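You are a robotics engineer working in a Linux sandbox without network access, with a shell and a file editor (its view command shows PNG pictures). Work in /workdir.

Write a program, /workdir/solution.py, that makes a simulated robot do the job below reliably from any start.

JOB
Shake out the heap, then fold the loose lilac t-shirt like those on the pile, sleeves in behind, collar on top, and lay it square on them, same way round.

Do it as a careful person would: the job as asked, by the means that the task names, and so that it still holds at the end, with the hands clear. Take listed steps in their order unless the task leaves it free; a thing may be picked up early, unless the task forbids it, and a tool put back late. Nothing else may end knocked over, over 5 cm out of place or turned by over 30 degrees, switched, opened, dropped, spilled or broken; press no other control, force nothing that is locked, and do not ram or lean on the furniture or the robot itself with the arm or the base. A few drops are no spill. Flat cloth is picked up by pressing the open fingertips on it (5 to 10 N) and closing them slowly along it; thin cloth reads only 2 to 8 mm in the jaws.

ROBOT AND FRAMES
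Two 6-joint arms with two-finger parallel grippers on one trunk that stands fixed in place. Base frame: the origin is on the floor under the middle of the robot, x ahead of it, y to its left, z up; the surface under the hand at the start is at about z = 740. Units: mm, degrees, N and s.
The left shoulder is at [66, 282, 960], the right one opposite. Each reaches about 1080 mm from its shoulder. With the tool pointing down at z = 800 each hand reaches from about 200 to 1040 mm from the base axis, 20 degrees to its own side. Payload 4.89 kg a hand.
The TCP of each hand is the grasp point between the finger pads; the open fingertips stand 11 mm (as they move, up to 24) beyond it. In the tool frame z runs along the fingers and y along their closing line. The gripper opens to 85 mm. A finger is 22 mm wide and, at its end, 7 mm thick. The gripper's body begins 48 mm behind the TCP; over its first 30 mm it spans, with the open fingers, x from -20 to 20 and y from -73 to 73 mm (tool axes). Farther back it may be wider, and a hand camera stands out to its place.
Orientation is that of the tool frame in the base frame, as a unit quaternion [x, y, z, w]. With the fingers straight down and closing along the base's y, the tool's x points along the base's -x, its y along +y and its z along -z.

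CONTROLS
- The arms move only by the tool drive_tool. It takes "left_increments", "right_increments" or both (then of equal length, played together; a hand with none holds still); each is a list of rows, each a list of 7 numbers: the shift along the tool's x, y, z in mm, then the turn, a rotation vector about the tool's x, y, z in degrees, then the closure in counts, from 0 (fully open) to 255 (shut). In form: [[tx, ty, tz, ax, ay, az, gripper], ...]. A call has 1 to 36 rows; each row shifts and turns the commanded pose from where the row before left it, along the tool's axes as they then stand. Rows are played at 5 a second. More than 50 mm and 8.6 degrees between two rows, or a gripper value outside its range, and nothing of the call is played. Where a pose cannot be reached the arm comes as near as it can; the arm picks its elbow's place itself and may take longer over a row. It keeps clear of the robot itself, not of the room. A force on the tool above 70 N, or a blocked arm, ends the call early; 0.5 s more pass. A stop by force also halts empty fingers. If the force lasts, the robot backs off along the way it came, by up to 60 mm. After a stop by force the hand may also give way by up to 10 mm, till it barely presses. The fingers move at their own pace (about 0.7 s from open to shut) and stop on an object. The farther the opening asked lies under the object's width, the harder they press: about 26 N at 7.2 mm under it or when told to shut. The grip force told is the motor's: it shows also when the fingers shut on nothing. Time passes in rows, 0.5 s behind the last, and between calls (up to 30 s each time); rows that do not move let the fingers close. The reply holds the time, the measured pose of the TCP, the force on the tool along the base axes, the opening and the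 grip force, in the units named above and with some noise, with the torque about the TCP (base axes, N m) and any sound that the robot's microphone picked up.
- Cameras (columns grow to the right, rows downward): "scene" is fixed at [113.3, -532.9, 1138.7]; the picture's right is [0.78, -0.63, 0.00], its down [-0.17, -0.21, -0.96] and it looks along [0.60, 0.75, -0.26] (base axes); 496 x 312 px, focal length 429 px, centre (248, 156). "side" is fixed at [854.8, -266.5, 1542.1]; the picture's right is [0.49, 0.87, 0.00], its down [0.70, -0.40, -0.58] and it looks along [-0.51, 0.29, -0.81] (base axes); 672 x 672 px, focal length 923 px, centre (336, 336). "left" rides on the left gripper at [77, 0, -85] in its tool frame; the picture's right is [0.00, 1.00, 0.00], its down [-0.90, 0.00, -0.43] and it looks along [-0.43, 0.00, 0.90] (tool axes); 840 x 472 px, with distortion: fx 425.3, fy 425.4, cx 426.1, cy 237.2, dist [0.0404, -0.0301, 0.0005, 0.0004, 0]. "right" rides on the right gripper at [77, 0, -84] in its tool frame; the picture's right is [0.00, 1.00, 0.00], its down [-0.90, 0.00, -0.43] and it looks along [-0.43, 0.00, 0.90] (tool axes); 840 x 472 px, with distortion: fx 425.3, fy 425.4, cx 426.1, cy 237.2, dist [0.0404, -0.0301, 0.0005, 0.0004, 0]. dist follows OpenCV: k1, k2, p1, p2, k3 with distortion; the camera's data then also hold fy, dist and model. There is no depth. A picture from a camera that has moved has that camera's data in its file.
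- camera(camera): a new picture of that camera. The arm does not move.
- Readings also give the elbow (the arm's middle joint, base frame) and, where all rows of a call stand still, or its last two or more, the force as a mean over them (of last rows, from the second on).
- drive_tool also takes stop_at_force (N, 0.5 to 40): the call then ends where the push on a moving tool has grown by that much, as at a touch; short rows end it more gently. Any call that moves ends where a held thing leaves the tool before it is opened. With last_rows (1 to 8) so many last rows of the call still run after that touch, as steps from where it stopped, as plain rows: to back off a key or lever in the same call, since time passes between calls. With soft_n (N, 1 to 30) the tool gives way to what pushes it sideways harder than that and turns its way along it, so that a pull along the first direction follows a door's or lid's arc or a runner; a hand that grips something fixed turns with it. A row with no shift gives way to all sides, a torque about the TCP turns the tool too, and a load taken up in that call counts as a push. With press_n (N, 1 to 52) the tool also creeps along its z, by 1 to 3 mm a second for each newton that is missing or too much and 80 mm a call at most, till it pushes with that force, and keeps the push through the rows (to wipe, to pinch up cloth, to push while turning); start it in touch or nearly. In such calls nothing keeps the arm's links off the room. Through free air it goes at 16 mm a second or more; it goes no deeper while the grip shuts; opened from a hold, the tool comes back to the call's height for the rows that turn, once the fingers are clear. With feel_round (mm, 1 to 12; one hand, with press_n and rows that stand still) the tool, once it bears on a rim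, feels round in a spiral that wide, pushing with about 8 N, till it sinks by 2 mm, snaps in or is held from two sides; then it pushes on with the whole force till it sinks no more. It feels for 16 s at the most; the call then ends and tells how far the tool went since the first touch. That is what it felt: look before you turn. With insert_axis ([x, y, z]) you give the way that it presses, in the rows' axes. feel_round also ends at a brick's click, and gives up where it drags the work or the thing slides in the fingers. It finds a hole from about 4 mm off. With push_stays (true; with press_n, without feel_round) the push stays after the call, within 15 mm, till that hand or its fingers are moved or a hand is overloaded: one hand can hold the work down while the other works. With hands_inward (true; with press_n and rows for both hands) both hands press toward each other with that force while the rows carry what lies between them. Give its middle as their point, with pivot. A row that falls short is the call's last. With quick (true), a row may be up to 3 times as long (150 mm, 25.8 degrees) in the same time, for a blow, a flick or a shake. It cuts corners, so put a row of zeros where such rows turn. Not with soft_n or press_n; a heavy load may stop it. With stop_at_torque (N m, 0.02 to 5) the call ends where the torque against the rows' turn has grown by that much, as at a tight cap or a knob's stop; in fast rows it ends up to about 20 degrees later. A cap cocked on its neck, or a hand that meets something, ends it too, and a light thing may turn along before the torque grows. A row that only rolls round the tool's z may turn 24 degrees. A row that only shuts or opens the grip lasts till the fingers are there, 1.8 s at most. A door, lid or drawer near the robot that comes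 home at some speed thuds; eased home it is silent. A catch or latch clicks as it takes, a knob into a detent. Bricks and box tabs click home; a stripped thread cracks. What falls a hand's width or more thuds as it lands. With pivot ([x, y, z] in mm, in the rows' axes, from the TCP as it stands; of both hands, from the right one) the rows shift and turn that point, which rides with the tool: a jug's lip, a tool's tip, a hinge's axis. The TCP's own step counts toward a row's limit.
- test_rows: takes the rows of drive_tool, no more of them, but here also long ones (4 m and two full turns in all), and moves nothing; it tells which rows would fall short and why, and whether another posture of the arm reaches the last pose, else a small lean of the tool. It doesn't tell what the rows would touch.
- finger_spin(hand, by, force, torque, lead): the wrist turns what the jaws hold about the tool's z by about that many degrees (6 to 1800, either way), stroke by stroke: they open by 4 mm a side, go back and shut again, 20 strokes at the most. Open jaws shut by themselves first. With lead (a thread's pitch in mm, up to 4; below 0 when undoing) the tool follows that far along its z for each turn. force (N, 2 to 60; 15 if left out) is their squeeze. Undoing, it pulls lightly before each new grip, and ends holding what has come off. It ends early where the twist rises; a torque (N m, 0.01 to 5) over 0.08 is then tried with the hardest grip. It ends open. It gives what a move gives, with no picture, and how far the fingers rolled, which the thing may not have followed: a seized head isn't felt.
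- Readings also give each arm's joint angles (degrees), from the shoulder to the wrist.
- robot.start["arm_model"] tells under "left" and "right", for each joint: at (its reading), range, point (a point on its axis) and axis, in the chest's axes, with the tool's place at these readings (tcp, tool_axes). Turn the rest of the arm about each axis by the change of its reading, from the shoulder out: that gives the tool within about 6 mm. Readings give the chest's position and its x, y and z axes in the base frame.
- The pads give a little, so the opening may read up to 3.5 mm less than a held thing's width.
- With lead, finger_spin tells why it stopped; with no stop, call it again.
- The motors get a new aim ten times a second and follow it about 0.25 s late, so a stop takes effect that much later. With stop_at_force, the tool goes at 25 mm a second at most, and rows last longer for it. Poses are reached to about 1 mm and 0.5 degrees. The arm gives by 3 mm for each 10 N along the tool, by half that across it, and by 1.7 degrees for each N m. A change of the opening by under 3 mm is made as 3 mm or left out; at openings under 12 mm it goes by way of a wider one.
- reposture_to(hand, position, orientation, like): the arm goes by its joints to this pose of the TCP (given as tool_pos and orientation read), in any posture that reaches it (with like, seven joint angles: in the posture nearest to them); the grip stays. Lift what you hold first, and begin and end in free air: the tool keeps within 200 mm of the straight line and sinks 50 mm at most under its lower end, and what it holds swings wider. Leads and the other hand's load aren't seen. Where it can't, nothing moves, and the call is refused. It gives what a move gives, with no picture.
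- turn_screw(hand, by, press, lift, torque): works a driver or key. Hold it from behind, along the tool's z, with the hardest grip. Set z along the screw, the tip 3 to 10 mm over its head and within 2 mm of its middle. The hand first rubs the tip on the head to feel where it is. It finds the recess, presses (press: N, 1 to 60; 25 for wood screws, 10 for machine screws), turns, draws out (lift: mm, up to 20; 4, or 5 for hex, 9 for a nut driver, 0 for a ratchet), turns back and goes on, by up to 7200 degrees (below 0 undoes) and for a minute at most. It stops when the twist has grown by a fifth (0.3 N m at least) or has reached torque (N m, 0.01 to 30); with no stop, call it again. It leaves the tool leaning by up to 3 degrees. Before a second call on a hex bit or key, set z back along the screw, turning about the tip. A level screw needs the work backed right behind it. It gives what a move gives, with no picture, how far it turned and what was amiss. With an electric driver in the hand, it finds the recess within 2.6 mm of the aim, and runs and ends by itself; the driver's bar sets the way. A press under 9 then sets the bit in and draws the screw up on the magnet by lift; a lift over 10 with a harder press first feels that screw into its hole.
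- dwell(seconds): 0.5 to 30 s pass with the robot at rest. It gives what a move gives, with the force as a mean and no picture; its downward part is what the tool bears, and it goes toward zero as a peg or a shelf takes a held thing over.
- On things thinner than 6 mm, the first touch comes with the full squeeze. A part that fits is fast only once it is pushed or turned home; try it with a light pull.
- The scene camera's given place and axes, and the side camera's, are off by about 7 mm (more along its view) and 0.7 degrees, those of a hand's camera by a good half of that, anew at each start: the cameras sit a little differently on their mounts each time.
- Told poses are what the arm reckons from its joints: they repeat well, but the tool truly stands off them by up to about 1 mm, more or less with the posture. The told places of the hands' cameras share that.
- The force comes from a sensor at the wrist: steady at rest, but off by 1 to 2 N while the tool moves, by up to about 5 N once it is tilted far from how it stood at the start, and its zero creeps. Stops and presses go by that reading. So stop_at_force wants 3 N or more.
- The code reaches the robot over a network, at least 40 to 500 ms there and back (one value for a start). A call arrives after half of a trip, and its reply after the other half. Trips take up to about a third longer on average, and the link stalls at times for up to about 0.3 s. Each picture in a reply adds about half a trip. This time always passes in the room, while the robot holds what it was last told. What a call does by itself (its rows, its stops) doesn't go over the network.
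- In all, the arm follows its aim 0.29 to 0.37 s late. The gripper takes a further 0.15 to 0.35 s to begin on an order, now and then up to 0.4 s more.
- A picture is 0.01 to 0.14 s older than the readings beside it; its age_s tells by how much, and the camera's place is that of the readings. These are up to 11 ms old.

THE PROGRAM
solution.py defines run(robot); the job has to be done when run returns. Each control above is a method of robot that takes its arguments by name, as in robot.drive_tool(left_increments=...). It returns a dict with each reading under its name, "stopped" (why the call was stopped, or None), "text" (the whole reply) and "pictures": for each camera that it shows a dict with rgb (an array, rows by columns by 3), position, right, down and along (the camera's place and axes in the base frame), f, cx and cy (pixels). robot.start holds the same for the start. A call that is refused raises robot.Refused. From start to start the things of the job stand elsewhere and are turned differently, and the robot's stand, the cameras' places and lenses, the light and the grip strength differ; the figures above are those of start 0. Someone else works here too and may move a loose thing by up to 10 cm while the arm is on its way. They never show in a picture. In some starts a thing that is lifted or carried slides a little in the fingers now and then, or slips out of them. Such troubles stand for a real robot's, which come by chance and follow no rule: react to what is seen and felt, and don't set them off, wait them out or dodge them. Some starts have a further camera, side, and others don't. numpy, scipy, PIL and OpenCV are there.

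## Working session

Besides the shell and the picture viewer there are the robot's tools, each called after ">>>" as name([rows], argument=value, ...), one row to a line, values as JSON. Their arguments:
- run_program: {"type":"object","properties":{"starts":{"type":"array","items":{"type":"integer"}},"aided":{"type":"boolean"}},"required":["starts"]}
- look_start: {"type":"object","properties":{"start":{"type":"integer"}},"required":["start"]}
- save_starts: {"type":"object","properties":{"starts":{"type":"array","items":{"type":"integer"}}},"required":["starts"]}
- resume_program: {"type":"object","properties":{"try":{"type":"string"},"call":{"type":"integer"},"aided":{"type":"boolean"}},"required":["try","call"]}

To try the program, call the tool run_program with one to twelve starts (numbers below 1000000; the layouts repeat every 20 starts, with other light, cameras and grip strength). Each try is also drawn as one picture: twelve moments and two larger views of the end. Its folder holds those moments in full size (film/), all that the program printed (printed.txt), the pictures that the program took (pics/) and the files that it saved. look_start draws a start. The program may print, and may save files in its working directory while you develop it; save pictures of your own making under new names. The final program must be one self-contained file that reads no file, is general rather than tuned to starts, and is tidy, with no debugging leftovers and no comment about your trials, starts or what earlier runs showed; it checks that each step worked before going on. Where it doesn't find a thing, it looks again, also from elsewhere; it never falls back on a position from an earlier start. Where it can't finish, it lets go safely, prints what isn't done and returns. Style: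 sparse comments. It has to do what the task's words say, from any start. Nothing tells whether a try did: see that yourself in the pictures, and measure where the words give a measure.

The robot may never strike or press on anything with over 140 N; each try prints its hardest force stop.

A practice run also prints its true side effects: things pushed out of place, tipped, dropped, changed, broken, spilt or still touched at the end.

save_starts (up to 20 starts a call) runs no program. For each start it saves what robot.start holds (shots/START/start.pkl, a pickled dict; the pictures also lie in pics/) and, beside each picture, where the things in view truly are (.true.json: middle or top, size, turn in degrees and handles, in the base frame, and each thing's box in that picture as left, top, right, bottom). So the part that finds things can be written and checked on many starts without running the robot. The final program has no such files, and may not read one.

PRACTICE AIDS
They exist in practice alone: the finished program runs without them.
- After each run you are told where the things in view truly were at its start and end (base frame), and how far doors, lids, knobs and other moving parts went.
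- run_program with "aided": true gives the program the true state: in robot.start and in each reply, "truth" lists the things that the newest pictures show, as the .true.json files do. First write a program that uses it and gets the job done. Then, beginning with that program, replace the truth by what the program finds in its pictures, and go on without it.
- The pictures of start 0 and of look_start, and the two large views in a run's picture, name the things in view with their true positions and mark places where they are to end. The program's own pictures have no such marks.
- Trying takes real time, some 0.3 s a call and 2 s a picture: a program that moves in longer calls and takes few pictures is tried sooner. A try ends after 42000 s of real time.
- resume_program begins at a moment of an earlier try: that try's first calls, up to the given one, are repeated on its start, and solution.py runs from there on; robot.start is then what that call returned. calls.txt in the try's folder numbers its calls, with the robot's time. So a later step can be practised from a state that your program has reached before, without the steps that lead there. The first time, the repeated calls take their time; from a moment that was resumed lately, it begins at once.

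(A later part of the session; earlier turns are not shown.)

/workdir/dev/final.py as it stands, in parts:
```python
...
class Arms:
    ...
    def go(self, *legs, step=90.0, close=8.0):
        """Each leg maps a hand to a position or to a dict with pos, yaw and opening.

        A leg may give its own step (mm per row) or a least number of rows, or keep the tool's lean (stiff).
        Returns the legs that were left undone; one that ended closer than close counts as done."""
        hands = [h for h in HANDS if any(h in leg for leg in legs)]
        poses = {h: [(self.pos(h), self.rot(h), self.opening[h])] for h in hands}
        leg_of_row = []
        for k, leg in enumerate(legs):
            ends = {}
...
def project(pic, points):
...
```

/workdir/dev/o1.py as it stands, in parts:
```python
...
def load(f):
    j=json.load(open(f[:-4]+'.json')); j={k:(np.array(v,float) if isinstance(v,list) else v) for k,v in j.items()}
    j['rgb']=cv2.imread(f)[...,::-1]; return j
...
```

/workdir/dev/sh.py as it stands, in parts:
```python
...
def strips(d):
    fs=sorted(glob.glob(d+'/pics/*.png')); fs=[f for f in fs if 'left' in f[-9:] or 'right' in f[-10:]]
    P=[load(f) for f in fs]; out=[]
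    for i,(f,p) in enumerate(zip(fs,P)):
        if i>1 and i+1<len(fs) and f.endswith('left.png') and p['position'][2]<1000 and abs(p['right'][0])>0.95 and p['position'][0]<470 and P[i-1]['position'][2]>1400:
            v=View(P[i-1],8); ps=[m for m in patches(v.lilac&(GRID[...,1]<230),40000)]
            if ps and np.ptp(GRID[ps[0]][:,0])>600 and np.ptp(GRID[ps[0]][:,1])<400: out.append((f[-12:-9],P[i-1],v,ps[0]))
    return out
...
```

```bash
cd /workdir/runs; grep -n -B3 -A3 "left the tool" 0*/printed.txt | cut -c1-230 | head -150; sed -n 55,80p 021_start50/printed.txt | cut -c1-200; cat ../dev/d_debug.py
```

```text
005_start0/printed.txt-1-survey t 2.2 real 5 L [ 400.  150. 1400.] 85.2 [ 0.7  0.1 -0.5] R [ 400. -399. 1400.] 85.2 [-0.8  1.2  0. ] None []
005_start0/printed.txt-2- low t 8.5 real 40 L [ 420.  419. 1300.] 85.2 [ 1.5 -0.1 -1.1] R [449. -67. 767.] 85.2 [0.1 1.  0.7] None []
005_start0/printed.txt:3: pinched t 11.4 real 166 L [ 419.  419. 1300.] 85.2 [ 0.5 -0.6 -0.7] R [450. -67. 758.] 69.2 [-1.6  0.2  6.5] stopped in row 7 (right hand): the held thing left the tool; the commanded pose is now the meas
005_start0/printed.txt-4- raised t 13.4 real 234 L [ 419.  419. 1300.] 85.2 [ 0.3  0.1 -1.2] R [450. -67. 825.] 0.0 [-0.5  1.7 -0.1] None []
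--
005_start13/printed.txt-10-   truth [[633.0, 42.0, 744.0], [621.0, -209.0, 763.0], [546.0, -493.0, 1102.0], [588.0, -116.0, 741.0]] neck [537.0, -435.0, 820.0] open 0.19 top 1132.0
005_start13/printed.txt-11-   tip [624.91666667  40.66666667] [-0.10447766  0.99452723]
005_start13/printed.txt-12- low t 43.7 real 1288 L [ 420.  421. 1200.] 85.1 [-0.7  0.3 -1.2] R [626.  19. 767.] 85.1 [ 0.1 -0.1  0.5] None []
005_start13/printed.txt:13: pinched t 46.1 real 1339 L [ 420.  421. 1200.] 85.1 [-0.6  0.5 -1.7] R [627.  20. 758.] 68.8 [-0.2 -0.3 -0.4] stopped in row 6 (right hand): the held thing left the tool; the commanded pose is now the m
005_start13/printed.txt-14- raised t 47.4 real 1382 L [ 420.  421. 1200.] 85.1 [-0.7  0.3 -1.3] R [627.  20. 828.] 0.0 [0.  0.4 0.1] None []
--
005_start19/printed.txt-10-   truth [[414.0, -346.0, 747.0], [500.0, -180.0, 742.0], [580.0, -115.0, 748.0], [574.0, -491.0, 920.0]] neck [466.0, -263.0, 764.0] open 0.19 top 975.0
005_start19/printed.txt-11-   tip [ 597.76470588 -111.05882353] [0.38461582 0.92307674]
005_start19/printed.txt-12- low t 38.0 real 1333 L [ 420.  420. 1198.] 85.1 [-0.2 -1.1 -0.1] R [ 591. -131.  767.] 85.1 [ 0.2 -0.2 -0.2] None []
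005_start19/printed.txt:13: pinched t 42.0 real 1454 L [ 420.  420. 1198.] 85.1 [-0.2 -0.8  0.3] R [ 591. -131.  765.] 16.7 [-0.2 -0.6  0.5] stopped in row 9 (right hand): the held thing left the tool; the commanded pose is now th
005_start19/printed.txt-14- raised t 43.8 real 1497 L [ 420.  420. 1198.] 85.1 [-0.1 -0.7 -0.1] R [ 591. -131.  834.] 0.0 [-0.2  0.2  0.3] None []
--
006_start0/printed.txt-44-yaw 0 pitch 20 y 0 | every row is in reach
006_start0/printed.txt-45-real 42.1317822933197
006_start0/printed.txt-46-one row low 11.9 real 50 [ 750.6 -329.3  757.6] 85.2 [0.1 0.8 0.6] [ 450.3  450.4 1199.5] 85.2 [-0.2  0.  -0.4] None
006_start0/printed.txt:47:one row call 14.1 real 56 [ 751.5 -329.   763.8] 34.4 [-1.1 -1.5  5.3] [ 450.2  450.4 1199.5] 85.2 [ 0.   0.1 -0.5] stopped in row 2 (right hand): the held thing left the tool; the commanded pose is now t
006_start0/printed.txt-48-clock: 15.1
006_start0/printed.txt-49-left_tool_pos: [450.3, 450.4, 1199.5]
006_start0/printed.txt-50-left_orientation: [0.0, 1.0, 0.0, 0.0]
--
006_start0/printed.txt-67-chest axes: [[1.0, 0.0, 0.0001], [0.0, 1.0, 0.0], [-0.0001, 0.0, 1.0]]
006_start0/printed.txt-68-split low 18.3 real 67 [ 749.6 -330.5  756.5] 85.2 [ 0.6  1.  -0.2] [ 450.3  450.4 1199.5] 85.2 [ 0.9 -0.4 -0.7] None
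006_start0/printed.txt-69-split call 19.7 real 72 [ 749.6 -330.1  751.3] 85.6 [-2.7  1.2  8.2] [ 450.   450.5 1199.6] 85.2 [ 0.7 -0.4 -0.5] None
006_start0/printed.txt:70:split call 21.4 real 76 [ 751.3 -330.8  764.1] 30.0 [-6.3  1.5 24.1] [ 449.8  450.4 1199.7] 85.2 [-0.5 -0.6  0.2] stopped in row 1 (right hand): the held thing left the tool; the commanded pose is now the
006_start0/printed.txt-71-three low 25.7 real 86 [ 750.  -329.9  756.8] 85.2 [-0.3  0.8 -0.4] [ 450.3  450.4 1199.5] 85.2 [ 0.3  0.1 -0.5] None
006_start0/printed.txt:72:three call 28.5 real 93 [ 751.6 -329.7  764.4] 28.4 [0.  0.5 0.3] [ 450.3  450.4 1199.5] 85.2 [ 0.7 -0.1 -0.4] stopped in row 5 (right hand): the held thing left the tool; the commanded pose is now the me
006_start0/printed.txt-73-half low 33.2 real 106 [ 749.8 -330.   765.9] 52.0 [0.2 1.1 0.3] [ 450.3  450.5 1199.5] 85.2 [ 0.4  0.6 -0.2] None
006_start0/printed.txt-74-half call 36.2 real 114 [ 750.  -330.4  764.4] 0.0 [-2.2  0.8  6.7] [ 450.1  450.5 1199.6] 85.2 [ 0.5  0.3 -0.3] None
006_start0/printed.txt-75-half split low 40.2 real 127 [ 750.3 -330.1  766. ] 51.6 [-0.3  1.2  0. ] [ 450.3  450.4 1199.5] 85.2 [ 0.4  0.5 -1. ] None
006_start0/printed.txt-76-half split call 41.6 real 131 [ 750.4 -330.   761.1] 52.0 [ 0.2 -0.8  5.9] [ 450.2  450.5 1199.6] 85.2 [ 0.4  0.2 -0.9] None
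006_start0/printed.txt:77:half split call 43.3 real 136 [ 751.  -329.3  764.5] 25.2 [0.6 1.  2.3] [ 450.2  450.5 1199.5] 85.2 [ 0.4  0.8 -1. ] stopped in row 1 (right hand): the held thing left the tool; the commanded pose is now 
006_start0/printed.txt-78-half split call 45.0 real 143 [ 750.9 -329.5  764.5] 0.0 [-1.4  1.2  6.7] [ 450.1  450.5 1199.6] 85.2 [ 0.6  0.4 -1.2] None
006_start0/printed.txt-79-both half low 51.4 real 159 [ 750.3 -330.3  766. ] 52.0 [-0.5  1.5 -0.2] [849.9 198.5 765.1] 52.0 [ 0.   0.5 -0.4] None
006_start0/printed.txt:80:both half call 53.6 real 166 [ 749.7 -330.   764.7] 0.0 [-0.1  0.5  0.9] [850.  197.8 763.9] 0.0 [-1.8  0.6  4.2] stopped in row 4 (left hand): the held thing left the tool; the commanded pose is now the 
006_start0/printed.txt-81-both half 3 low 57.6 real 178 [ 750.5 -330.   765.6] 51.6 [-0.8  1.7  0.6] [849.9 200.  765.7] 52.4 [ 0.3  0.1 -0.1] None
006_start0/printed.txt:82:both half 3 call 60.4 real 187 [ 750.3 -330.   764.9] 18.8 [-0.3  1.6  0.8] [850.8 200.1 764.4] 14.8 [ 0.3 -0.5  0.1] stopped in row 5 (right hand): the held thing left the tool; the commanded pose is now
006_start0/printed.txt-83-both moving low 65.1 real 198 [ 751.  -330.3  766. ] 52.0 [0.6 0.7 1. ] [849.9 200.1 765.5] 51.1 [-0.1 -0.2 -0.3] None
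006_start0/printed.txt:84:both moving call 67.3 real 204 [ 750.5 -329.5  763.8] 35.6 [0.7 0.7 1.5] [850.  199.7 762.9] 36.9 [ 0.5 -0.5  0.9] stopped in row 5 (left hand): the held thing left the tool; the commanded pose is now the
006_start0/printed.txt-85-tilt low 71.6 real 214 [ 749.9 -330.4  769.5] 51.6 [-0.7  0.8 -0.4] [850.5 199.9 802.4] 0.0 [-0.2 -0.4 -1. ] None
006_start0/printed.txt-86-tilt call 73.0 real 218 [ 752.6 -330.4  764. ] 51.6 [-0.3  0.7  0.8] [850.4 199.9 802.5] 0.0 [-0.3  0.  -0.5] None
006_start0/printed.txt:87:tilt call 75.0 real 224 [ 752.9 -330.7  767. ] 0.0 [0.4 1.1 0.9] [850.4 200.  802.5] 0.0 [-0.1 -0.2 -0.8] stopped in row 1 (right hand): the held thing left the tool; the commanded pose is now the measure
006_start0/printed.txt-88-height 0 low 79.7 real 235 [ 749.8 -329.9  756.8] 84.8 [-0.2  1.   0.2] [850.5 199.9 802.4] 0.0 [0.2 0.  0. ] None
006_start0/printed.txt-89-height 0 call 81.7 real 240 [ 750.  -330.   751.5] 85.6 [-2.3  1.1  7.4] [850.3 199.9 802.6] 0.0 [0.2 0.  0. ] None
006_start0/printed.txt-90-height 50 low 87.5 real 256 [ 749.6 -330.2  760. ] 68.8 [0.2 1.2 0.2] [850.5 199.9 802.5] 0.0 [ 0.9  0.7 -0.7] None
--
007_start16/printed.txt-11-22 t31 r586 shift right [-18. -38.]
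007_start16/printed.txt-12-24 t34 r623 pressed | l [ 508. 470. 1320.] gap 85.2 F [0.3 0.2 0.2] r [748. -23. 751.] gap 64.4 F [0.8 0.6 0.9]
007_start16/printed.txt-13-25 t45 r883 pinched | l [ 508. 470. 1320.] gap 85.2 F [0.3 0.1 0.4] r [748. -23. 751.] gap 5.3 F [0.5 0.4 0.9]
007_start16/printed.txt:14:   STOP 28 stopped in row 11 (right hand): the held thing left the tool; the commanded pose is now the measured one
007_start16/printed.txt-15-28 t56 r1122 setback the shirt slipped out of the fingers | l [ 548. 206. 1186.] gap 85.2 F [-0.2 0. -0.1] r [ 690. -255. 1339.] gap 0.0 F [-0.1 -0.2 0. ]
007_start16/printed.txt-16-32 t59 r1153 survey 750 | truth [[780, -177, 745], [571, -246, 741], [619, -265, 741], [802, -227, 741]] neck [657.0, -168.0, 746.0] open 0.14 top 860.0
007_start16/printed.txt-17-34 t61 r1158 shift right [-6. 2.]
--
007_start16/printed.txt-20-41 t80 r1698 trail [ 767.8 -326.9] 521 | truth [[719, -391, 743], [622, -536, 886], [664, -553, 972], [781, -348, 741]] neck [672.0, -488.0, 742.0] open 0.11 top 1080.0
007_start16/printed.txt-21-47 t93 r1942 pressed | l [ 538. 421. 1190.] gap 85.2 F [-0.3 0.1 -0.2] r [ 763. -345. 746.] gap 46.1 F [0.2 0.2 1.1]
007_start16/printed.txt-22-48 t104 r2278 pinched | l [ 538. 421. 1190.] gap 85.2 F [ 0.2 0. -0.1] r [ 762. -345. 746.] gap 5.3 F [0.1 0.5 1.6]
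007_start16/printed.txt:23:   STOP 49 stopped in row 10 (right hand): the held thing left the tool; the commanded pose is now the measured one
007_start16/printed.txt-24-49 t106 r2370 setback the shirt slipped out of the fingers | l [ 538. 419. 1190.] gap 85.2 F [-0.6 0.5 -0.1] r [ 669. -62. 1403.] gap 0.0 F [-1. -0.6 0.6]
007_start16/printed.txt-25-53 t109 r2399 survey 750 | truth [[687, -94, 742], [612, -355, 742], [672, -387, 749], [667, -12, 755]] neck [671.0, -113.0, 765.0] open 0.26 top 820.0
007_start16/printed.txt-26-53 t109 r2399 corners [(None [ 598. -354.] 129 -0.0) (None [ 836. -384.] 112 0.0) (None [792. -29.] 133 0.0) (None [650. -14.] 93 -0.7) (None [594. -55.] 110 -1.2)]
--
007_start16/printed.txt-30-62 t137 r2956 trail [ 638.4 -221.4] 616 | truth [[661, -385, 747], [699, -573, 853], [722, -465, 749], [565, -330, 741]] neck [711.0, -354.0, 742.0] open 0.18 top 1068.0
007_start16/printed.txt-31-68 t150 r3213 pressed | l [ 540. 420. 1191.] gap 85.2 F [ 0.1 0. -0.2] r [ 641. -241. 746.] gap 46.4 F [0.5 0.2 0.7]
007_start16/printed.txt-32-69 t160 r3538 pinched | l [ 540. 420. 1191.] gap 85.2 F [ 0. -0.4 -0.1] r [ 641. -241. 746.] gap 4.4 F [1. 0.5 1.1]
007_start16/printed.txt:33:   STOP 70 stopped in row 15 (right hand): the held thing left the tool; the commanded pose is now the measured one
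007_start16/printed.txt-34-70 t164 r3660 setback the shirt slipped out of the fingers | l [ 538. 421. 1190.] gap 85.2 F [ 0.2 -0.2 -0.1] r [ 664. -64. 1690.] gap 0.0 F [-0.3 -0.5 0.2]
007_start16/printed.txt-35-Not done
--
011_start4/printed.txt-24-40 t85 r4082 taut 631 0.15
011_start4/printed.txt-25-41 t87 r4175 taut 663 0.75
011_start4/printed.txt-26-42 t89 r4231 taut 695 1.75
011_start4/printed.txt:27:   STOP 43 stopped in row 3 (left hand): the held thing left the tool; the commanded pose is now the measured one
011_start4/printed.txt-28-43 t90 r4289 setback the shirt slipped out of the fingers | l [ 550. 294. 1510.] gap 0.0 grip 26 F [-1.8 -2.2 0.9] r [ 550. -434. 1510.] gap 3.1 grip 33 F [ 0.1 2.3 -0.9]
011_start4/printed.txt-29-48 t98 r4917 survey | truth [[498, -233, 742], [712, -75, 742], [410, -102, 741], [699, -110, 741]] neck [636.0, -61.0, 807.0] open 0.2 top 828.0
011_start4/printed.txt-30-48 t98 r4917 corners [(412 -105 82) (485 -112 136) (498 -222 90) (555 -283 119) (655 -209 121) (697 -128 129) (737 -24 131) (723 46 126) (352 -37 78)] 0
--
013_start7/printed.txt-15-28 t59 r4002 tip [382. 278.]
013_start7/printed.txt-16-31 t65 r4015 pressed {r:0} | r [388. 255. 741.] gap 55.9 grip 0 F [ 0.2 -0.1 0.8]
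013_start7/printed.txt-17-32 t67 r4021 pressed {r:0} | r [388. 255. 736.] gap 56.8 grip 1 F [ 0.9 -3.6 7.8]
013_start7/printed.txt:18:   STOP 33 stopped in row 1 (right hand): the held thing left the tool; the commanded pose is now the measured one
013_start7/printed.txt-19-34 t70 r4202 pinched | r [388. 255. 741.] gap 3.9 grip 28 F [ 0.1 -0.2 4.5]
013_start7/printed.txt-20-38 t82 r4989 trail [498.5 -12.3] 828 | truth [[609, -526, 1066], [638, -466, 742], [494, -11, 749], [545, -393, 741]] neck [497.0, -143.0, 742.0] open 0.25 top 1080.0
013_start7/printed.txt-21-41 t87 r5287 pressed {l:0.6} | l [507. -31. 740.] gap 46.7 grip 1 F [-0.1 0.1 5.2] r [ 583. -540. 1050.] gap 3.7 grip 28 F [0.4 0.3 0.6]
--
020_start56/printed.txt-52-96 t204 r5908 pressed {l:0 r:0.6} | l [432. 75. 742.] gap 48.4 grip 1 F [-0.8 -0.1 4.6] r [ 442. -155. 741.] gap 48.4 grip 1 F [-0.8 -0.1 4.5]
020_start56/printed.txt-53-97 t206 r5978 closing | l [433. 75. 745.] gap 14.8 grip 4 F [ 0.1 -0.5 6.8] r [ 442. -155. 744.] gap 13.6 grip 3 F [1.2 0.8 5. ]
020_start56/printed.txt-54-98 t212 r6249 pinched | l [432. 75. 745.] gap 6.4 grip 7 F [-0.5 -0.7 6.3] r [ 442. -155. 745.] gap 6.4 grip 8 F [ 0.6 -0.8 5.5]
020_start56/printed.txt:55:   STOP 99 stopped in row 4 (left hand): the held thing left the tool; the commanded pose is now the measured one
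020_start56/printed.txt-56-99 t213 r6302 setback the shirt slipped out of the fingers | l [447. 80. 866.] gap 0.0 grip 22 F [-0.6 -0.6 -0.4] r [ 470. -156. 864.] gap 4.8 grip 4 F [ 0.1 0. -0.6]
020_start56/printed.txt-57-103 t219 r6377 survey
020_start56/printed.txt-58-103 t219 r6377 corners [(425 -205 106) (1054 -134 98) (1050 116 93) (402 45 108) (398 -134 139)] 0
--
021_start41/printed.txt-24-42 t102 r3394 taut 641 0.2
021_start41/printed.txt-25-43 t103 r3435 taut 673 0.75
021_start41/printed.txt-26-44 t105 r3475 taut 705 1.65
021_start41/printed.txt:27:   STOP 45 stopped in row 3 (right hand): the held thing left the tool; the commanded pose is now the measured one
021_start41/printed.txt-28-45 t106 r3510 taut 737 0.05
021_start41/printed.txt-29-46 t108 r3578 setback the shirt slipped out of the fingers | l [ 550. 314. 1510.] gap 2.4 grip 20 F [-0.3 -1.2 -2.3] r [ 550. -454. 1510.] gap 0.0 grip 17 F [ 0. -0.8 0.8]
021_start41/printed.txt-30-53 t125 r4149 survey | truth [[374, -90, 744], [481, 111, 741], [583, 41, 753], [389, -478, 750]] neck [373.0, -117.0, 778.0] open 0.28 top 801.0
97 t214 r7432 strip right 338 6.53 [-44. 133. 130. 131. 130. 131. 129. 130. 131. 130. 125. 119.] [ -62. -111. -110. -118. -123. -128. -131. -130. -130. -129. -126. -123.]
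99 t217 r7442 shift left [0. 0.]
100 t217 r7445 shift right [2. 2.]
102 t221 r7562 pressed {l:0.1 r:0.2} | l [291. -55. 742.] gap 48.4 grip 0 F [-0.6 0.3 3.4] r [ 297. -244. 742.] gap 48.4 grip 0 F [-1. 1.4 1.8]
103 t223 r7688 pressed {l:0.1 r:0.2} | l [291. -55. 741.] gap 48.4 grip 1 F [-1. 0.4 5.3] r [ 298. -244. 741.] gap 48.8 grip 1 F [-0.8 1.1 4.9]
104 t225 r7864 closing | l [291. -56. 744.] gap 13.2 grip 5 F [ 0. -0.4 6.2] r [ 297. -245. 745.] gap 15.2 grip 3 F [-0.1 0.7 4.6]
105 t231 r8201 pinched | l [290. -56. 745.] gap 4.0 grip 29 F [-1. 0. 5.6] r [ 297. -245. 745.] gap 7.6 grip 10 F [0. 0.5 6.4]
109 t236 r8440 FAKE SLIP lift left False
111 t239 r8570 again
114 t242 r8608 survey | truth [[912, -64, 759], [912, -169, 763], [341, -203, 758], [350, -127, 759]] neck [261.0, -151.0, 742.0] open 0.5 top 782.0
116 t245 r8616 shift left [0. 2.]
117 t245 r8618 shift right [2. 2.]
119 t249 r8712 pressed {l:0.4 r:0.5} | l [273. -57. 742.] gap 48.4 grip 0 F [-1. 0.9 4. ] r [ 295. -252. 742.] gap 48.0 grip 1 F [-1.5 0.4 4.3]
120 t251 r8819 closing | l [273. -58. 745.] gap 12.4 grip 4 F [-0.3 -0.2 6. ] r [ 296. -252. 745.] gap 14.0 grip 3 F [1. 1.2 6.3]
121 t256 r9139 pinched | l [273. -58. 745.] gap 6.8 grip 11 F [0.3 0. 6.9] r [ 295. -252. 745.] gap 6.8 grip 8 F [-0.8 1.8 5.6]
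123 t259 r9292 across 671 34.6 451 517 -13 | l [ 336. -49. 1128.] gap 6.4 grip 9 F [-0.3 -0.8 0.1] r [ 335. -258. 1127.] gap 4.4 grip 28 F [-0.2 1.5 -1.1]
129 t270 r9698 survey | truth [[726, -107, 750], [720, -195, 749], [721, -247, 748], [663, -93, 749]] neck [807.0, -133.0, 742.0] open 0.28 top 793.0
129 t270 r9698 packet 353 0.1 [ 59. 132. 134. 135. 134. 135. 132. 133. 122. 127. 88.] [ -55. -138. -135. -134. -134. -133. -132. -133. -116. -121. -62.] [11. 5. 2. -1. -4. -6. -3. 2. 11. 34.]
131 t273 r9710 shift left [2. 4.]
132 t273 r9712 shift right [4. 2.]
134 t278 r9864 pressed {l:0.8 r:1.2} | l [479. -65. 743.] gap 60.8 grip 2 F [-0.5 -0.3 6.1] r [ 483. -247. 743.] gap 60.4 grip 1 F [-0.8 1.6 4.9]
135 t280 r9973 closing | l [480. -65. 749.] gap 14.8 grip 4 F [0.2 0.4 7.4] r [ 482. -247. 748.] gap 14.4 grip 5 F [-2. 1.5 7.9]
136 t282 r10078 pinched | l [480. -65. 749.] gap 6.8 grip 21 F [ 0. -1.3 7.3] r [ 483. -247. 748.] gap 7.6 grip 17 F [-0.2 2.8 7.6]
140 t287 r10344 FAKE SLIP lift right False
142 t290 r10460 again
145 t293 r10515 survey | truth [[711, -107, 751], [706, -194, 749], [706, -247, 751], [648, -93, 749]] neck [790.0, -132.0, 742.0] open 0.27 top 790.0
import time as _time
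_t0 = _time.time()
_run = run


class Quit(Exception):
    pass


def _fmt(x):
    if isinstance(x, Corner):
        return '(%d %d %d)' % (*x.tip, x.angle)
    if isinstance(x, dict):
        return '{' + ' '.join(k[0] + ':' + _fmt(v) for k, v in x.items()) + '}'
    if isinstance(x, (list, tuple)):
        return '[' + ' '.join(map(_fmt, x)) + ']'
    if isinstance(x, np.ndarray):
        return ' '.join(str(x.round(1)).split())
    return '%.3g' % x if isinstance(x, (float, np.floating)) else str(x)


class Spy:
    def __init__(self, robot):
        self.r, self.start, self.Refused, self.n, self.truth = robot, robot.start, robot.Refused, 0, robot.start.get('truth', [])

    def __getattr__(self, name):
        def call(**kw):
            self.n += 1
            try:
                got = getattr(self.r, name)(**kw)
            except self.Refused as e:
                print('   REFUSED', self.n, e, flush=True)
                raise
            if name == 'camera':
                self.truth = got.get('truth', [])
            if got.get('stopped'):
                print('   STOP', self.n, got['stopped'], flush=True)
            for line in got.get('text', '').split('\n'):
                if 'sound' in line or 'heard' in line or 'out of reach' in line:
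                    print('   TEXT', self.n, line[:250])
            return got
        return call


def _note(self, *words):
    a = self.arms
    if self.pile and not hasattr(self, 'layout'):
        c = self.pile.frame.point(self.pile.length / 2)
        self.layout = int(np.argmin(norm(np.array(PILES) - c) + 500 * (np.abs(np.array(NEARS) - self.table.near) > 25)))
        self.__dict__.update(VARIANTS.get(self.layout, {}))
        print('layout', self.layout, VARIANTS.get(self.layout), self.table, _fmt(c), self.pile.frame.angle, self.pile.length, self.pile.width)
    s = '%d t%.0f r%.0f ' % (self.robot.n, a.now['clock'], _time.time() - _t0) + ' '.join(map(_fmt, words))
    if words[0] in ('pressed', 'closing', 'pinched', 'hanging', 'landed', 'setback', 'across'):
        s += ' | ' + ' '.join('%s %s gap %.1f grip %.0f F %s' % (h[0], _fmt(a.pos(h).round()), a.now[h + '_finger_gap'], a.now[h + '_grasp_force'], _fmt(a.force(h))) for h in HANDS if a.opening[h] < 85 or a.pos(h)[2] < 900)
    if words[0] in ('survey', 'trail', 'face', 'inspect', 'hem hold'):
        for t in self.robot.truth:
            if t['name'].startswith('lilac'):
                s += ' | truth %s neck %s open %s top %s' % (np.array(t['own_corners']).astype(int).tolist(), t['neck'], t['lies_open'], t.get('top_z'))
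                if words[0] == 'inspect':
                    s += ' corners %s centre %s' % (t.get('corners'), t.get('centre'))
    print(s, flush=True)
    if words[0] in ('hanging', 'scene') and SCENE:
        self.robot.camera(camera='scene')
    if words[0] in ('corners', 'setback') and (a.now['clock'] > CAP or _time.time() - _t0 > REAL_CAP):
        self.stand_clear()
        raise Quit()


Job.note = _note
CAP, REAL_CAP, SCENE = 420, 6600, True


def run(robot):
    spy = Spy(robot)
    try:
        _run(spy)
    except Quit:
        print('QUIT')


VARIANTS = {}
PILES = [(497,445),(536,338),(636,452),(579,478),(520,510),(484,405),(549,405),(581,535),(490,422),(531,342),(511,352),(505,368),(652,387),(513,499),(564,515),(557,509),(711,471),(541,475),(638,449),(544,487)]
NEARS = [395 if k == 16 else 295 if k in (2,7,12,15,17,18,19) else 245 for k in range(20)]
```

```bash
cd /workdir/runs; grep -h "^layout" 01[89]*/printed.txt 02[01]*/printed.txt | cut -c1-160 | sort -k2 -n | uniq; for d in 020_* 021_*; do echo == $d; grep -E "hem hold|flat" $d/printed.txt | cut -c1-90; done
```

```text
layout 0 None Table(near=np.float64(254.0), far=np.float64(1000.0), right=np.float64(-464.0)) [497.1 439.8] -4.085615772449111 354.8011416600601 278.93728324537
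layout 1 {'redo': 1} Table(near=np.float64(250.0), far=np.float64(996.0), right=np.float64(-470.0)) [539. 340.2] 6.127931435968072 352.3741972895802 277.6368340
layout 2 None Table(near=np.float64(298.0), far=np.float64(1044.0), right=np.float64(-418.0)) [630. 458.9] 6.842604649758674 350.67459596644693 276.590002775503
layout 2 None Table(near=np.float64(304.0), far=np.float64(1060.0), right=np.float64(-422.0)) [629.4 451. ] 12.946374021923054 353.75290574009966 279.9232224713
layout 4 {'slips': [('', 'fold_side', 0), ('fold_side', 'right', 2)]} Table(near=np.float64(254.0), far=np.float64(1000.0), right=np.float64(-466.0)) [513.9 511
layout 6 None Table(near=np.float64(252.0), far=np.float64(1000.0), right=np.float64(-470.0)) [543.5 404.8] -13.13402121383978 356.21201557599807 277.9865987764
layout 6 {'bump': True} Table(near=np.float64(260.0), far=np.float64(1008.0), right=np.float64(-472.0)) [545.6 406.3] -12.819378461088927 355.48052493068565 279
layout 7 None Table(near=np.float64(306.0), far=np.float64(1052.0), right=np.float64(-422.0)) [580. 533.7] 1.645977512807182 354.4005120067974 278.230804184162
layout 7 {'bump': True} Table(near=np.float64(302.0), far=np.float64(1048.0), right=np.float64(-416.0)) [577.8 538.4] 1.8357983470732293 352.84162451367683 276.
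layout 9 {'redo': 1} Table(near=np.float64(260.0), far=np.float64(1000.0), right=np.float64(-462.0)) [524.3 344.3] -13.639035133789637 349.0227793986519 274.590
layout 10 {'slips': [('lift', 'left', 1), ('', '', 0), ('lift', 'right', 1)]} Table(near=np.float64(252.0), far=np.float64(990.0), right=np.float64(-468.0)) [50
layout 12 {'bump': True} Table(near=np.float64(294.0), far=np.float64(1038.0), right=np.float64(-416.0)) [648.9 385.5] 0.28085941469880404 356.41289875567276 28
layout 13 None Table(near=np.float64(250.0), far=np.float64(1002.0), right=np.float64(-478.0)) [513.6 502.9] -0.5617053322934557 356.2163106592876 278.045557529
layout 15 None Table(near=np.float64(306.0), far=np.float64(1056.0), right=np.float64(-418.0)) [549.9 508.9] 2.045408559199333 353.7685862710406 278.32382923217
layout 16 None Table(near=np.float64(396.0), far=np.float64(1132.0), right=np.float64(-410.0)) [700.8 472. ] 7.536164078996512 348.1228717949738 276.37200978440
layout 16 None Table(near=np.float64(396.0), far=np.float64(1134.0), right=np.float64(-416.0)) [704.3 468.4] 7.319086046022449 351.5977357328646 277.58931505524
layout 16 {'redo': 1} Table(near=np.float64(404.0), far=np.float64(1142.0), right=np.float64(-416.0)) [701.3 477.4] 7.2501690422183165 352.9418802111045 278.604
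layout 19 {'slips': [('plan', 'left', 1)]} Table(near=np.float64(310.0), far=np.float64(1066.0), right=np.float64(-418.0)) [539.8 491.7] -11.624111055276863 354
== 020_start22
60 t140 r3803 hem hold 457 12
67 t155 r4221 flat [322.8 -82.3] 0.682 677 0.0261 [ 73. 189. 300. 291. 279. 246. 245. 242.
== 020_start35
58 t143 r4082 hem hold 464 10
65 t158 r4498 flat [325. -46.1] 2.48 681 0.0231 [ 75. 193. 296. 300. 287. 243. 242. 239. 2
== 020_start38
59 t139 r3819 hem hold 464 9
66 t154 r4237 flat [307.3 -59.4] 2.21 677 0.0258 [ 77. 190. 302. 298. 278. 243. 243. 243. 
== 020_start46
62 t132 r3644 hem hold 447 4
69 t147 r4075 flat [ 277.6 -126.8] 1.79 669 0.0193 [-70. 200. 298. 293. 275. 241. 239. 237
== 020_start47
59 t126 r3592 hem hold 451 10
66 t141 r3958 flat [334.3 -39.3] 0.354 664 0.0229 [-76. 200. 290. 299. 301. 240. 238. 238.
== 020_start56
59 t127 r3824 hem hold 475 30.5
66 t142 r4257 flat [403.1 -32. ] 0.659 658 0.0231 [ 77. 210. 290. 275. 256. 240. 239. 236.
== 021_start41
107 t263 r9051 hem hold 453 7 | truth [[851, -431, 742], [840, 35, 760], [377, 126, 749], 
114 t278 r9458 flat [ 247.1 -153.7] 0.988 679 0.104 [ 83. 198. 293. 278. 257. 240. 241. 24
167 t418 r13476 hem hold 428 8 | truth [[853, 0, 751], [806, -458, 743], [332, -473, 762],
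174 t434 r13754 flat [ 267.7 -175.5] 1.84 669 0.0153 [-61. 197. 299. 283. 259. 239. 239. 2
== 021_start44
62 t144 r5124 hem hold 467 0 | truth [[840, 145, 742], [834, -330, 745], [356, -463, 766],
69 t159 r5562 flat [277.9 -35.5] 1.52 663 0.0228 [-67. 201. 298. 282. 262. 239. 237. 236. 
167 t399 r12674 hem hold 463 0 | truth [[840, 146, 742], [865, -324, 742], [379, -455, 750
174 t414 r12950 flat [268.7 -38.2] 0.987 669 0.0285 [ 85. 222. 295. 278. 257. 240. 239. 24
== 021_start49
62 t153 r5529 hem hold 451 10.5 | truth [[846, -11, 742], [844, -469, 752], [362, -593, 76
69 t168 r5877 flat [ 283.6 -163.2] 0.343 658 0.0123 [ 68. 212. 270. 271. 259. 234. 234. 23
== 021_start50
61 t133 r4711 hem hold 460 5.5 | truth [[853, 40, 747], [847, -433, 751], [349, -539, 767]
68 t147 r5134 flat [ 265.5 -143.1] 0.382 662 0.017 [ 64. 214. 293. 279. 261. 238. 238. 237
== 021_start59
59 t147 r5118 hem hold 460 11 | truth [[854, 160, 742], [858, -315, 742], [346, -451, 764]
66 t163 r5580 flat [337.6 -50. ] 1.74 671 0.023 [ 67. 217. 290. 284. 280. 242. 240. 241. 2
180 t447 r13974 hem hold 459 11 | truth [[830, -368, 742], [839, 95, 749], [386, 205, 745]
187 t463 r14271 flat [327.6 -41.2] 1.89 686 0.0986 [ 74. 204. 307. 289. 263. 243. 243. 241
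== 021_start76
60 t128 r4535 hem hold 464 33 | truth [[931, 161, 746], [937, -320, 742], [414, -441, 757]
67 t143 r5053 flat [422.9 -45.7] 0.843 657 0.0141 [-67. 200. 295. 276. 257. 238. 236. 237.
```

```bash
cd /workdir/dev; python3 fin.py ../runs/025_start*; grep -n "def fold_across" -A28 c_job_020.py | tail -16
```

```text
479-        frame = Frame(frame.origin + self.pinch(spots, 48, thickness=7), frame.angle)
480-        held = {h: frame.local(self.arms.pos(h)) for h in HANDS}
481-        tab, centre = np.mean(list(held.values()), 0)
482-        size = self.pile.length + self.longer
483-        top = size - tab
484-
485-        def hands(ahead, height, spread, aside=0.0):
486-            """The hands turned over: the one that holds nearer to the collar now leads."""
487-            return {h: at(frame.point(ahead + tab - a, left + aside + SIDE[h] * spread), height) for h, (a, left) in held.items()}
488-
489-        self.move(hands(tab + 10, 70, 0), hands(tab + 40, 220, self.spread), hands(tab + 50, top + 50, self.spread), step=50)
490-        local = frame.local(GRID[self.loose_cloth(self.look("left", 6))])
491-        drawn = np.median(extents(local[np.abs(local[:, 1]) < 100][:, ::-1])[2])
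492-        ahead, low, high = extents(local)
493-        aside = np.clip(np.median((low + high)[np.abs(ahead - drawn + 70) < 45]) / 2 - centre, -35, 35)
494-        end = drawn + 2 * size + 22 - hem - tab
```

View /workdir/dev/m.png

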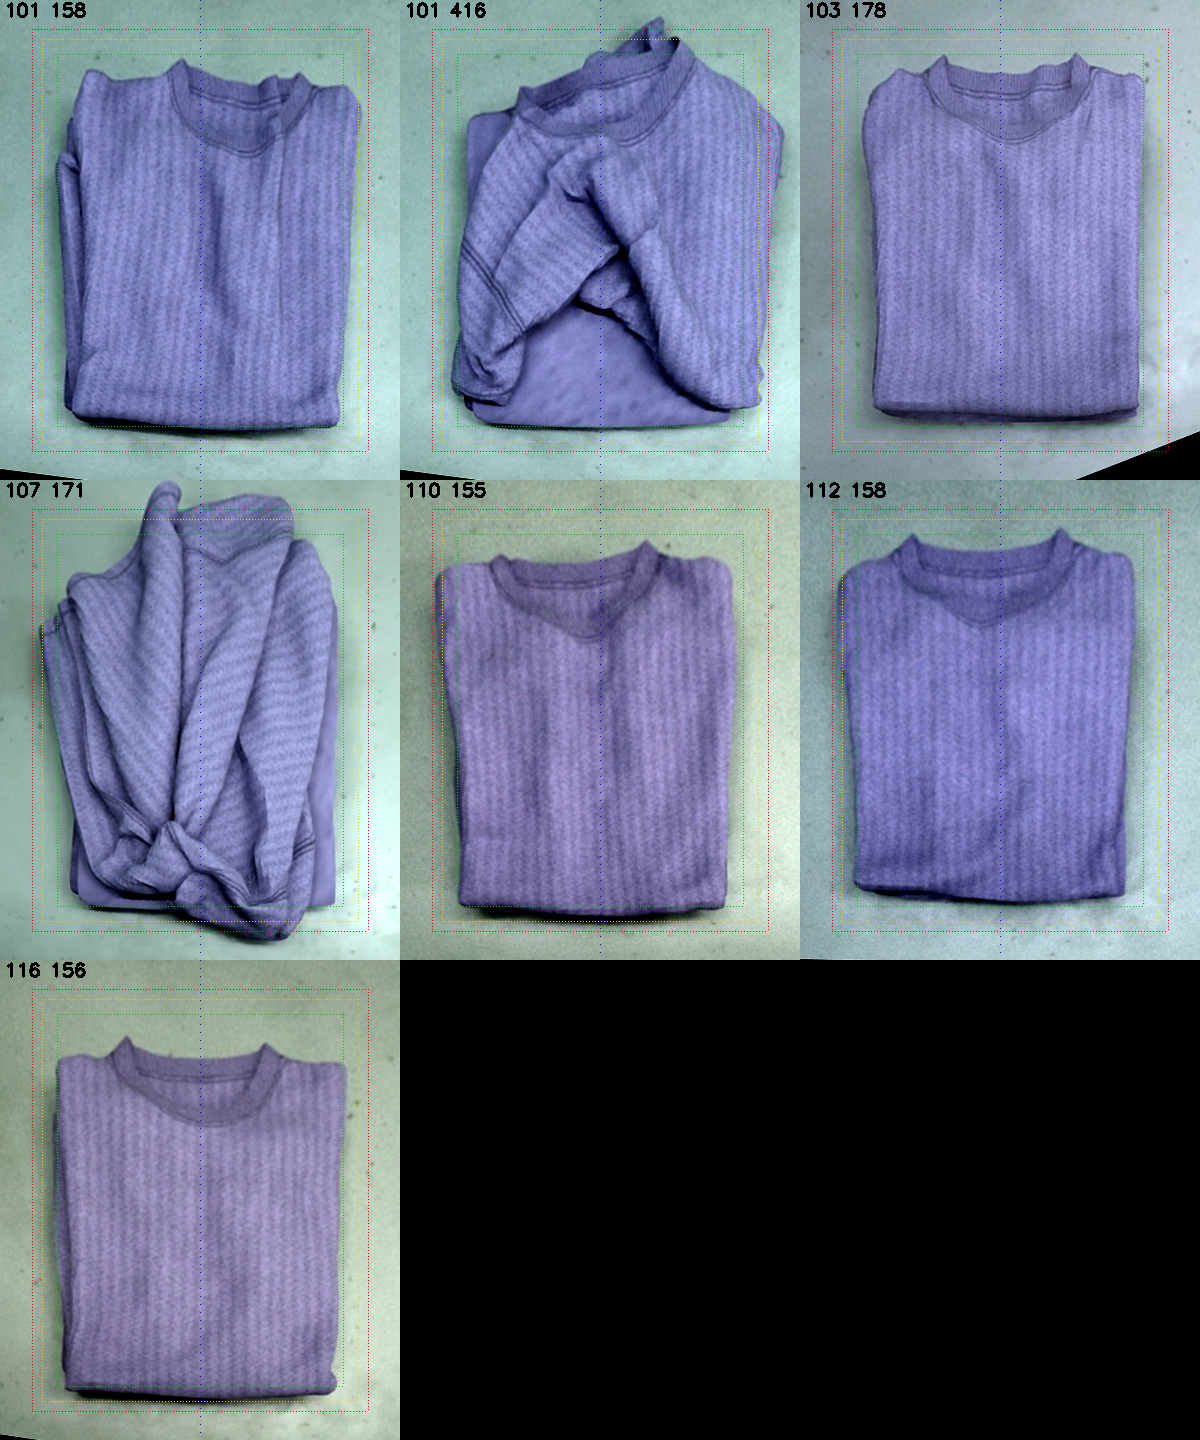

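```bash
cd /workdir/dev; cat > q1.py <<'EOF'
import sys, glob, numpy as np, cv2
from o1 import load
from final import *
d=sys.argv[1]; lo,hi=int(sys.argv[2]),int(sys.argv[3])
tiles=[]
for f in sorted(glob.glob(d+'/pics/*.png')):
    n=int(f.split('/')[-1][:3])
    if not lo<=n<=hi or not ('left' in f[-9:] or 'right' in f[-10:]): continue
    p=load(f)
    if p['position'][2]<1100 : continue
    if f.endswith('left.png') and p['position'][1]>250: continue
    res=1.6
    A,B=np.meshgrid(np.arange(1050,200,-res),np.arange(220,-480,-res),indexing='ij')
    uv=project(p,np.dstack([A,B,np.full(A.shape,748)])).astype(np.float32)
    im=cv2.remap(np.ascontiguousarray(p['rgb'][...,::-1]),uv[...,0],uv[...,1],cv2.INTER_CUBIC).astype(np.float32)
    im=np.clip((im-np.median(im))*2.0+160,0,255).astype(np.uint8)
    cv2.putText(im,f.split('/')[-1],(4,16),0,0.6,(0,0,255),2); tiles.append(im)
while len(tiles)%4: tiles.append(np.zeros_like(tiles[0]))
cv2.imwrite('m.png',np.vstack([np.hstack(tiles[i:i+4]) for i in range(0,len(tiles),4)]))
EOF
python3 q1.py ../runs/025_start101 60 150
```

```text
(no output)
```

View /workdir/dev/m.png

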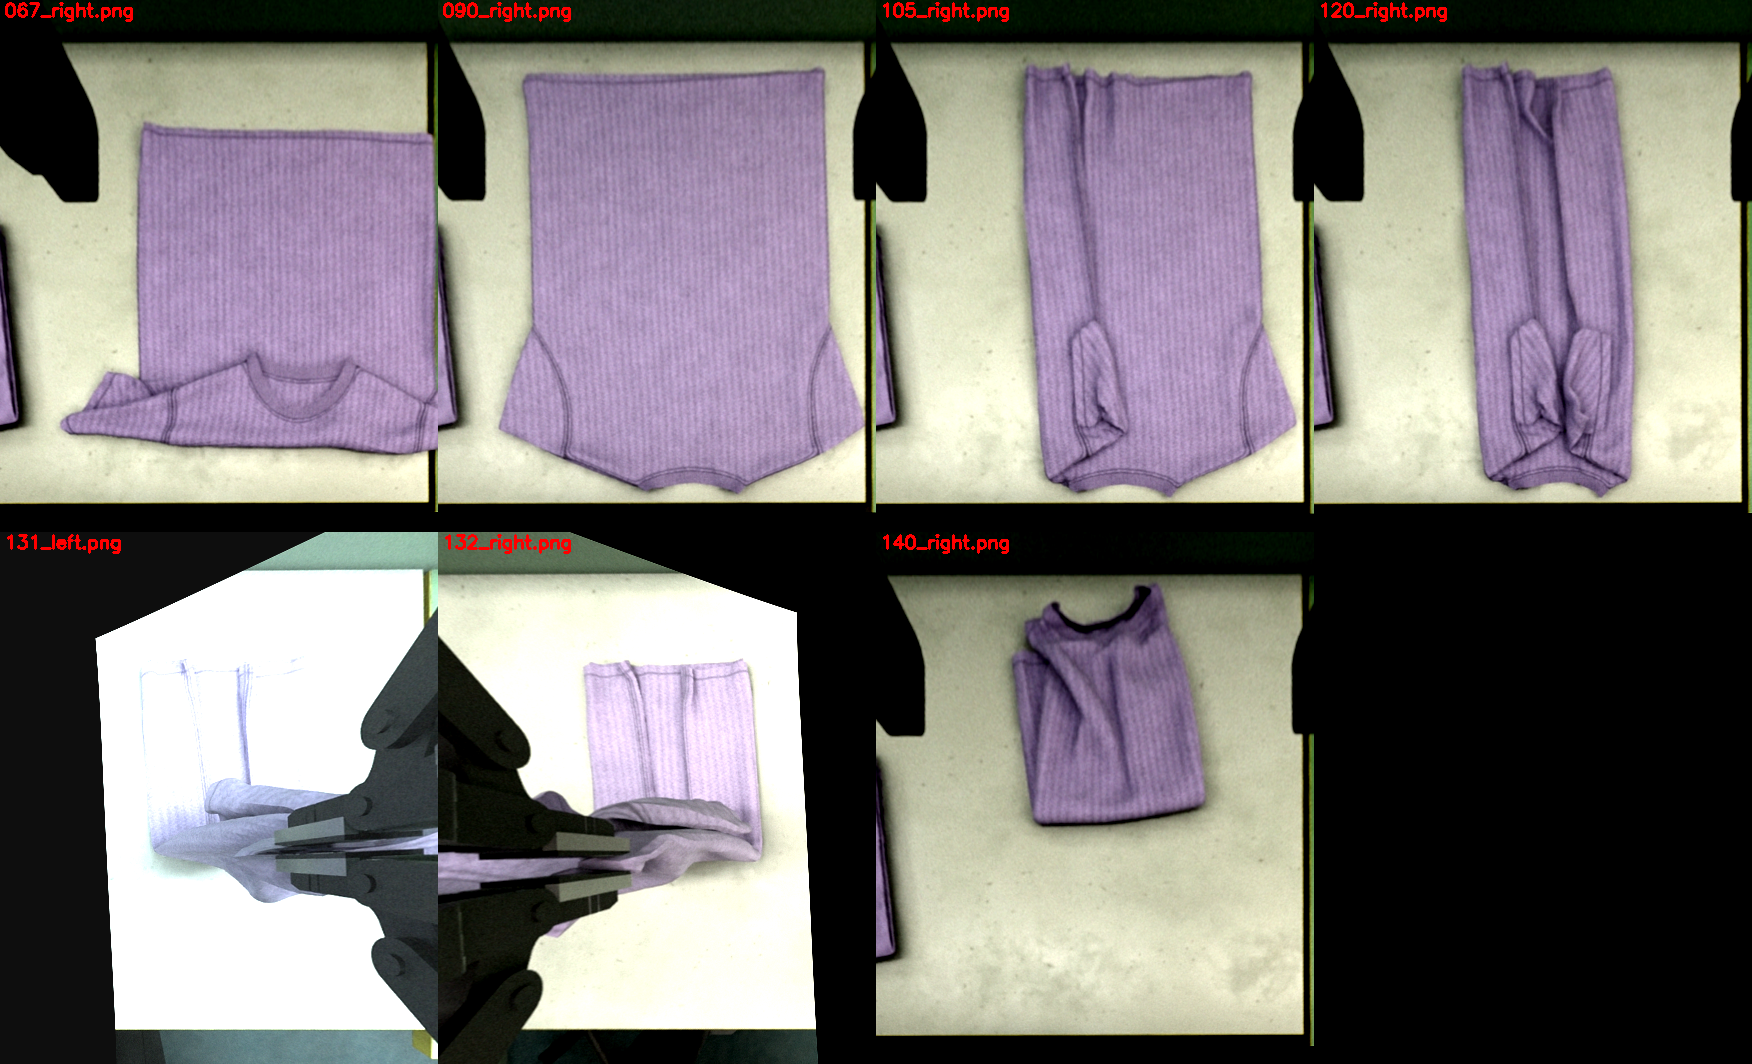

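```bash
cd /workdir/dev; ls ../runs/025_start101/pics | grep png | sed -n 20,60p | tr '\n' ' '; echo; for s in 101 110 116 112; do echo == $s; awk '{d=$2-p; p=$2; printf "%s:%.1f%s ", $1, d, substr($4,1,1)}' ../runs/025_start$s/calls.txt | cut -d' ' -f88-125; done
cat > q2.py <<'EOF'
import sys, glob, numpy as np, cv2
from o1 import load
tiles=[]
for s in (101,110,116,112,103,107):
    fs=sorted(glob.glob(f'../runs/025_start{s}/pics/*.png')); fs=[f for f in fs if 'left' in f[-9:] or 'right' in f[-10:]]
    got=[]
    for f in fs:
        p=load(f)
        if 1100<p['position'][2]<1260 and abs(p['right'][0])>0.9 and len(got)<2 and int(f.split('/')[-1][:3])>110:
            im=np.ascontiguousarray(p['rgb'][...,::-1]).copy(); cv2.putText(im,f'{s} '+f.split('/')[-1]+str(p['position'].round()),(4,20),0,0.7,(0,0,255),2); got.append(im)
    tiles.append(np.hstack(got))
cv2.imwrite('m.png',np.vstack(tiles[:4]))
EOF
python3 q2.py
```

```text
093_left.png 104_left.png 105_right.png 107_right.png 119_left.png 120_right.png 122_left.png 123_right.png 131_left.png 132_right.png 139_left.png 140_right.png 142_left.png 143_right.png 151_left.png 158_left.png 174_left.png 175_right.png 187_left.png 200_left.png 215_left.png 230_left.png 231_right.png 233_left.png 234_right.png 249_left.png 250_right.png 252_left.png 253_right.png 268_left.png 269_right.png 280_left.png 295_left.png 296_right.png 298_left.png 299_right.png 313_left.png 314_right.png 317_left.png 318_right.png 331_left.png 
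== 101
88:1.4d 89:4.2d 90:0.4c 91:0.7c 92:2.9d 93:0.4c 94:0.7c 95:3.0d 96:1.7d 97:1.8d 98:5.9d 99:2.9d 100:3.2d 101:0.3c 102:0.8c 103:3.8d 104:2.6d 105:1.5d 106:4.3d 107:2.0d 108:0.4c 109:0.7c 110:3.6d 111:0.3c 112:0.8c 113:3.0d 114:1.8d 115:1.9d 116:2.6d 117:3.7d 118:3.5d 119:0.4c 120:3.2d 121:2.6d 122:2.2d 123:2.4d 124:3.0d 125:0.3c
== 110
88:1.3d 89:4.1d 90:0.4c 91:0.7c 92:2.8d 93:0.3c 94:0.7c 95:2.1d 96:1.8d 97:2.2d 98:2.2d 99:1.9d 100:2.1d 101:0.3c 102:0.8c 103:3.5d 104:1.7d 105:2.3d 106:4.4d 107:0.3c 108:0.6c 109:3.6d 110:0.3c 111:0.6c 112:3.0d 113:1.7d 114:2.8d 115:1.9d 116:4.7d 117:3.3d 118:0.3c 119:3.1d 120:2.5d 121:1.9d 122:2.4d 123:3.0d 124:0.3c 
== 116
88:1.6d 89:1.2d 90:3.3d 91:0.1c 92:0.4c 93:2.7d 94:0.1c 95:0.4c 96:1.8d 97:1.5d 98:2.0d 99:2.5d 100:5.8d 101:2.2d 102:1.9d 103:0.1c 104:0.4c 105:3.3d 106:1.6d 107:1.1d 108:4.1d 109:0.1c 110:0.4c 111:3.5d 112:0.0c 113:0.4c 114:1.9d 115:1.5d 116:2.6d 117:5.8d 118:3.4d 119:4.0d 120:0.1c 121:2.5d 122:2.4d 123:1.7d 124:1.7d 125:2.1d
== 112
88:2.7d 89:1.5d 90:3.5d 91:0.5c 92:0.9c 93:3.2d 94:0.4c 95:0.9c 96:2.2d 97:1.9d 98:2.2d 99:3.9d 100:6.0d 101:2.1d 102:2.2d 103:0.5c 104:0.9c 105:3.9d 106:1.6d 107:1.4d 108:4.3d 109:0.5c 110:0.9c 111:3.7d 112:0.5c 113:0.9c 114:3.1d 115:1.8d 116:2.5d 117:2.6d 118:3.7d 119:3.4d 120:0.4c 121:3.1d 122:2.7d 123:2.3d 124:1.6d 125:3.1d
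```

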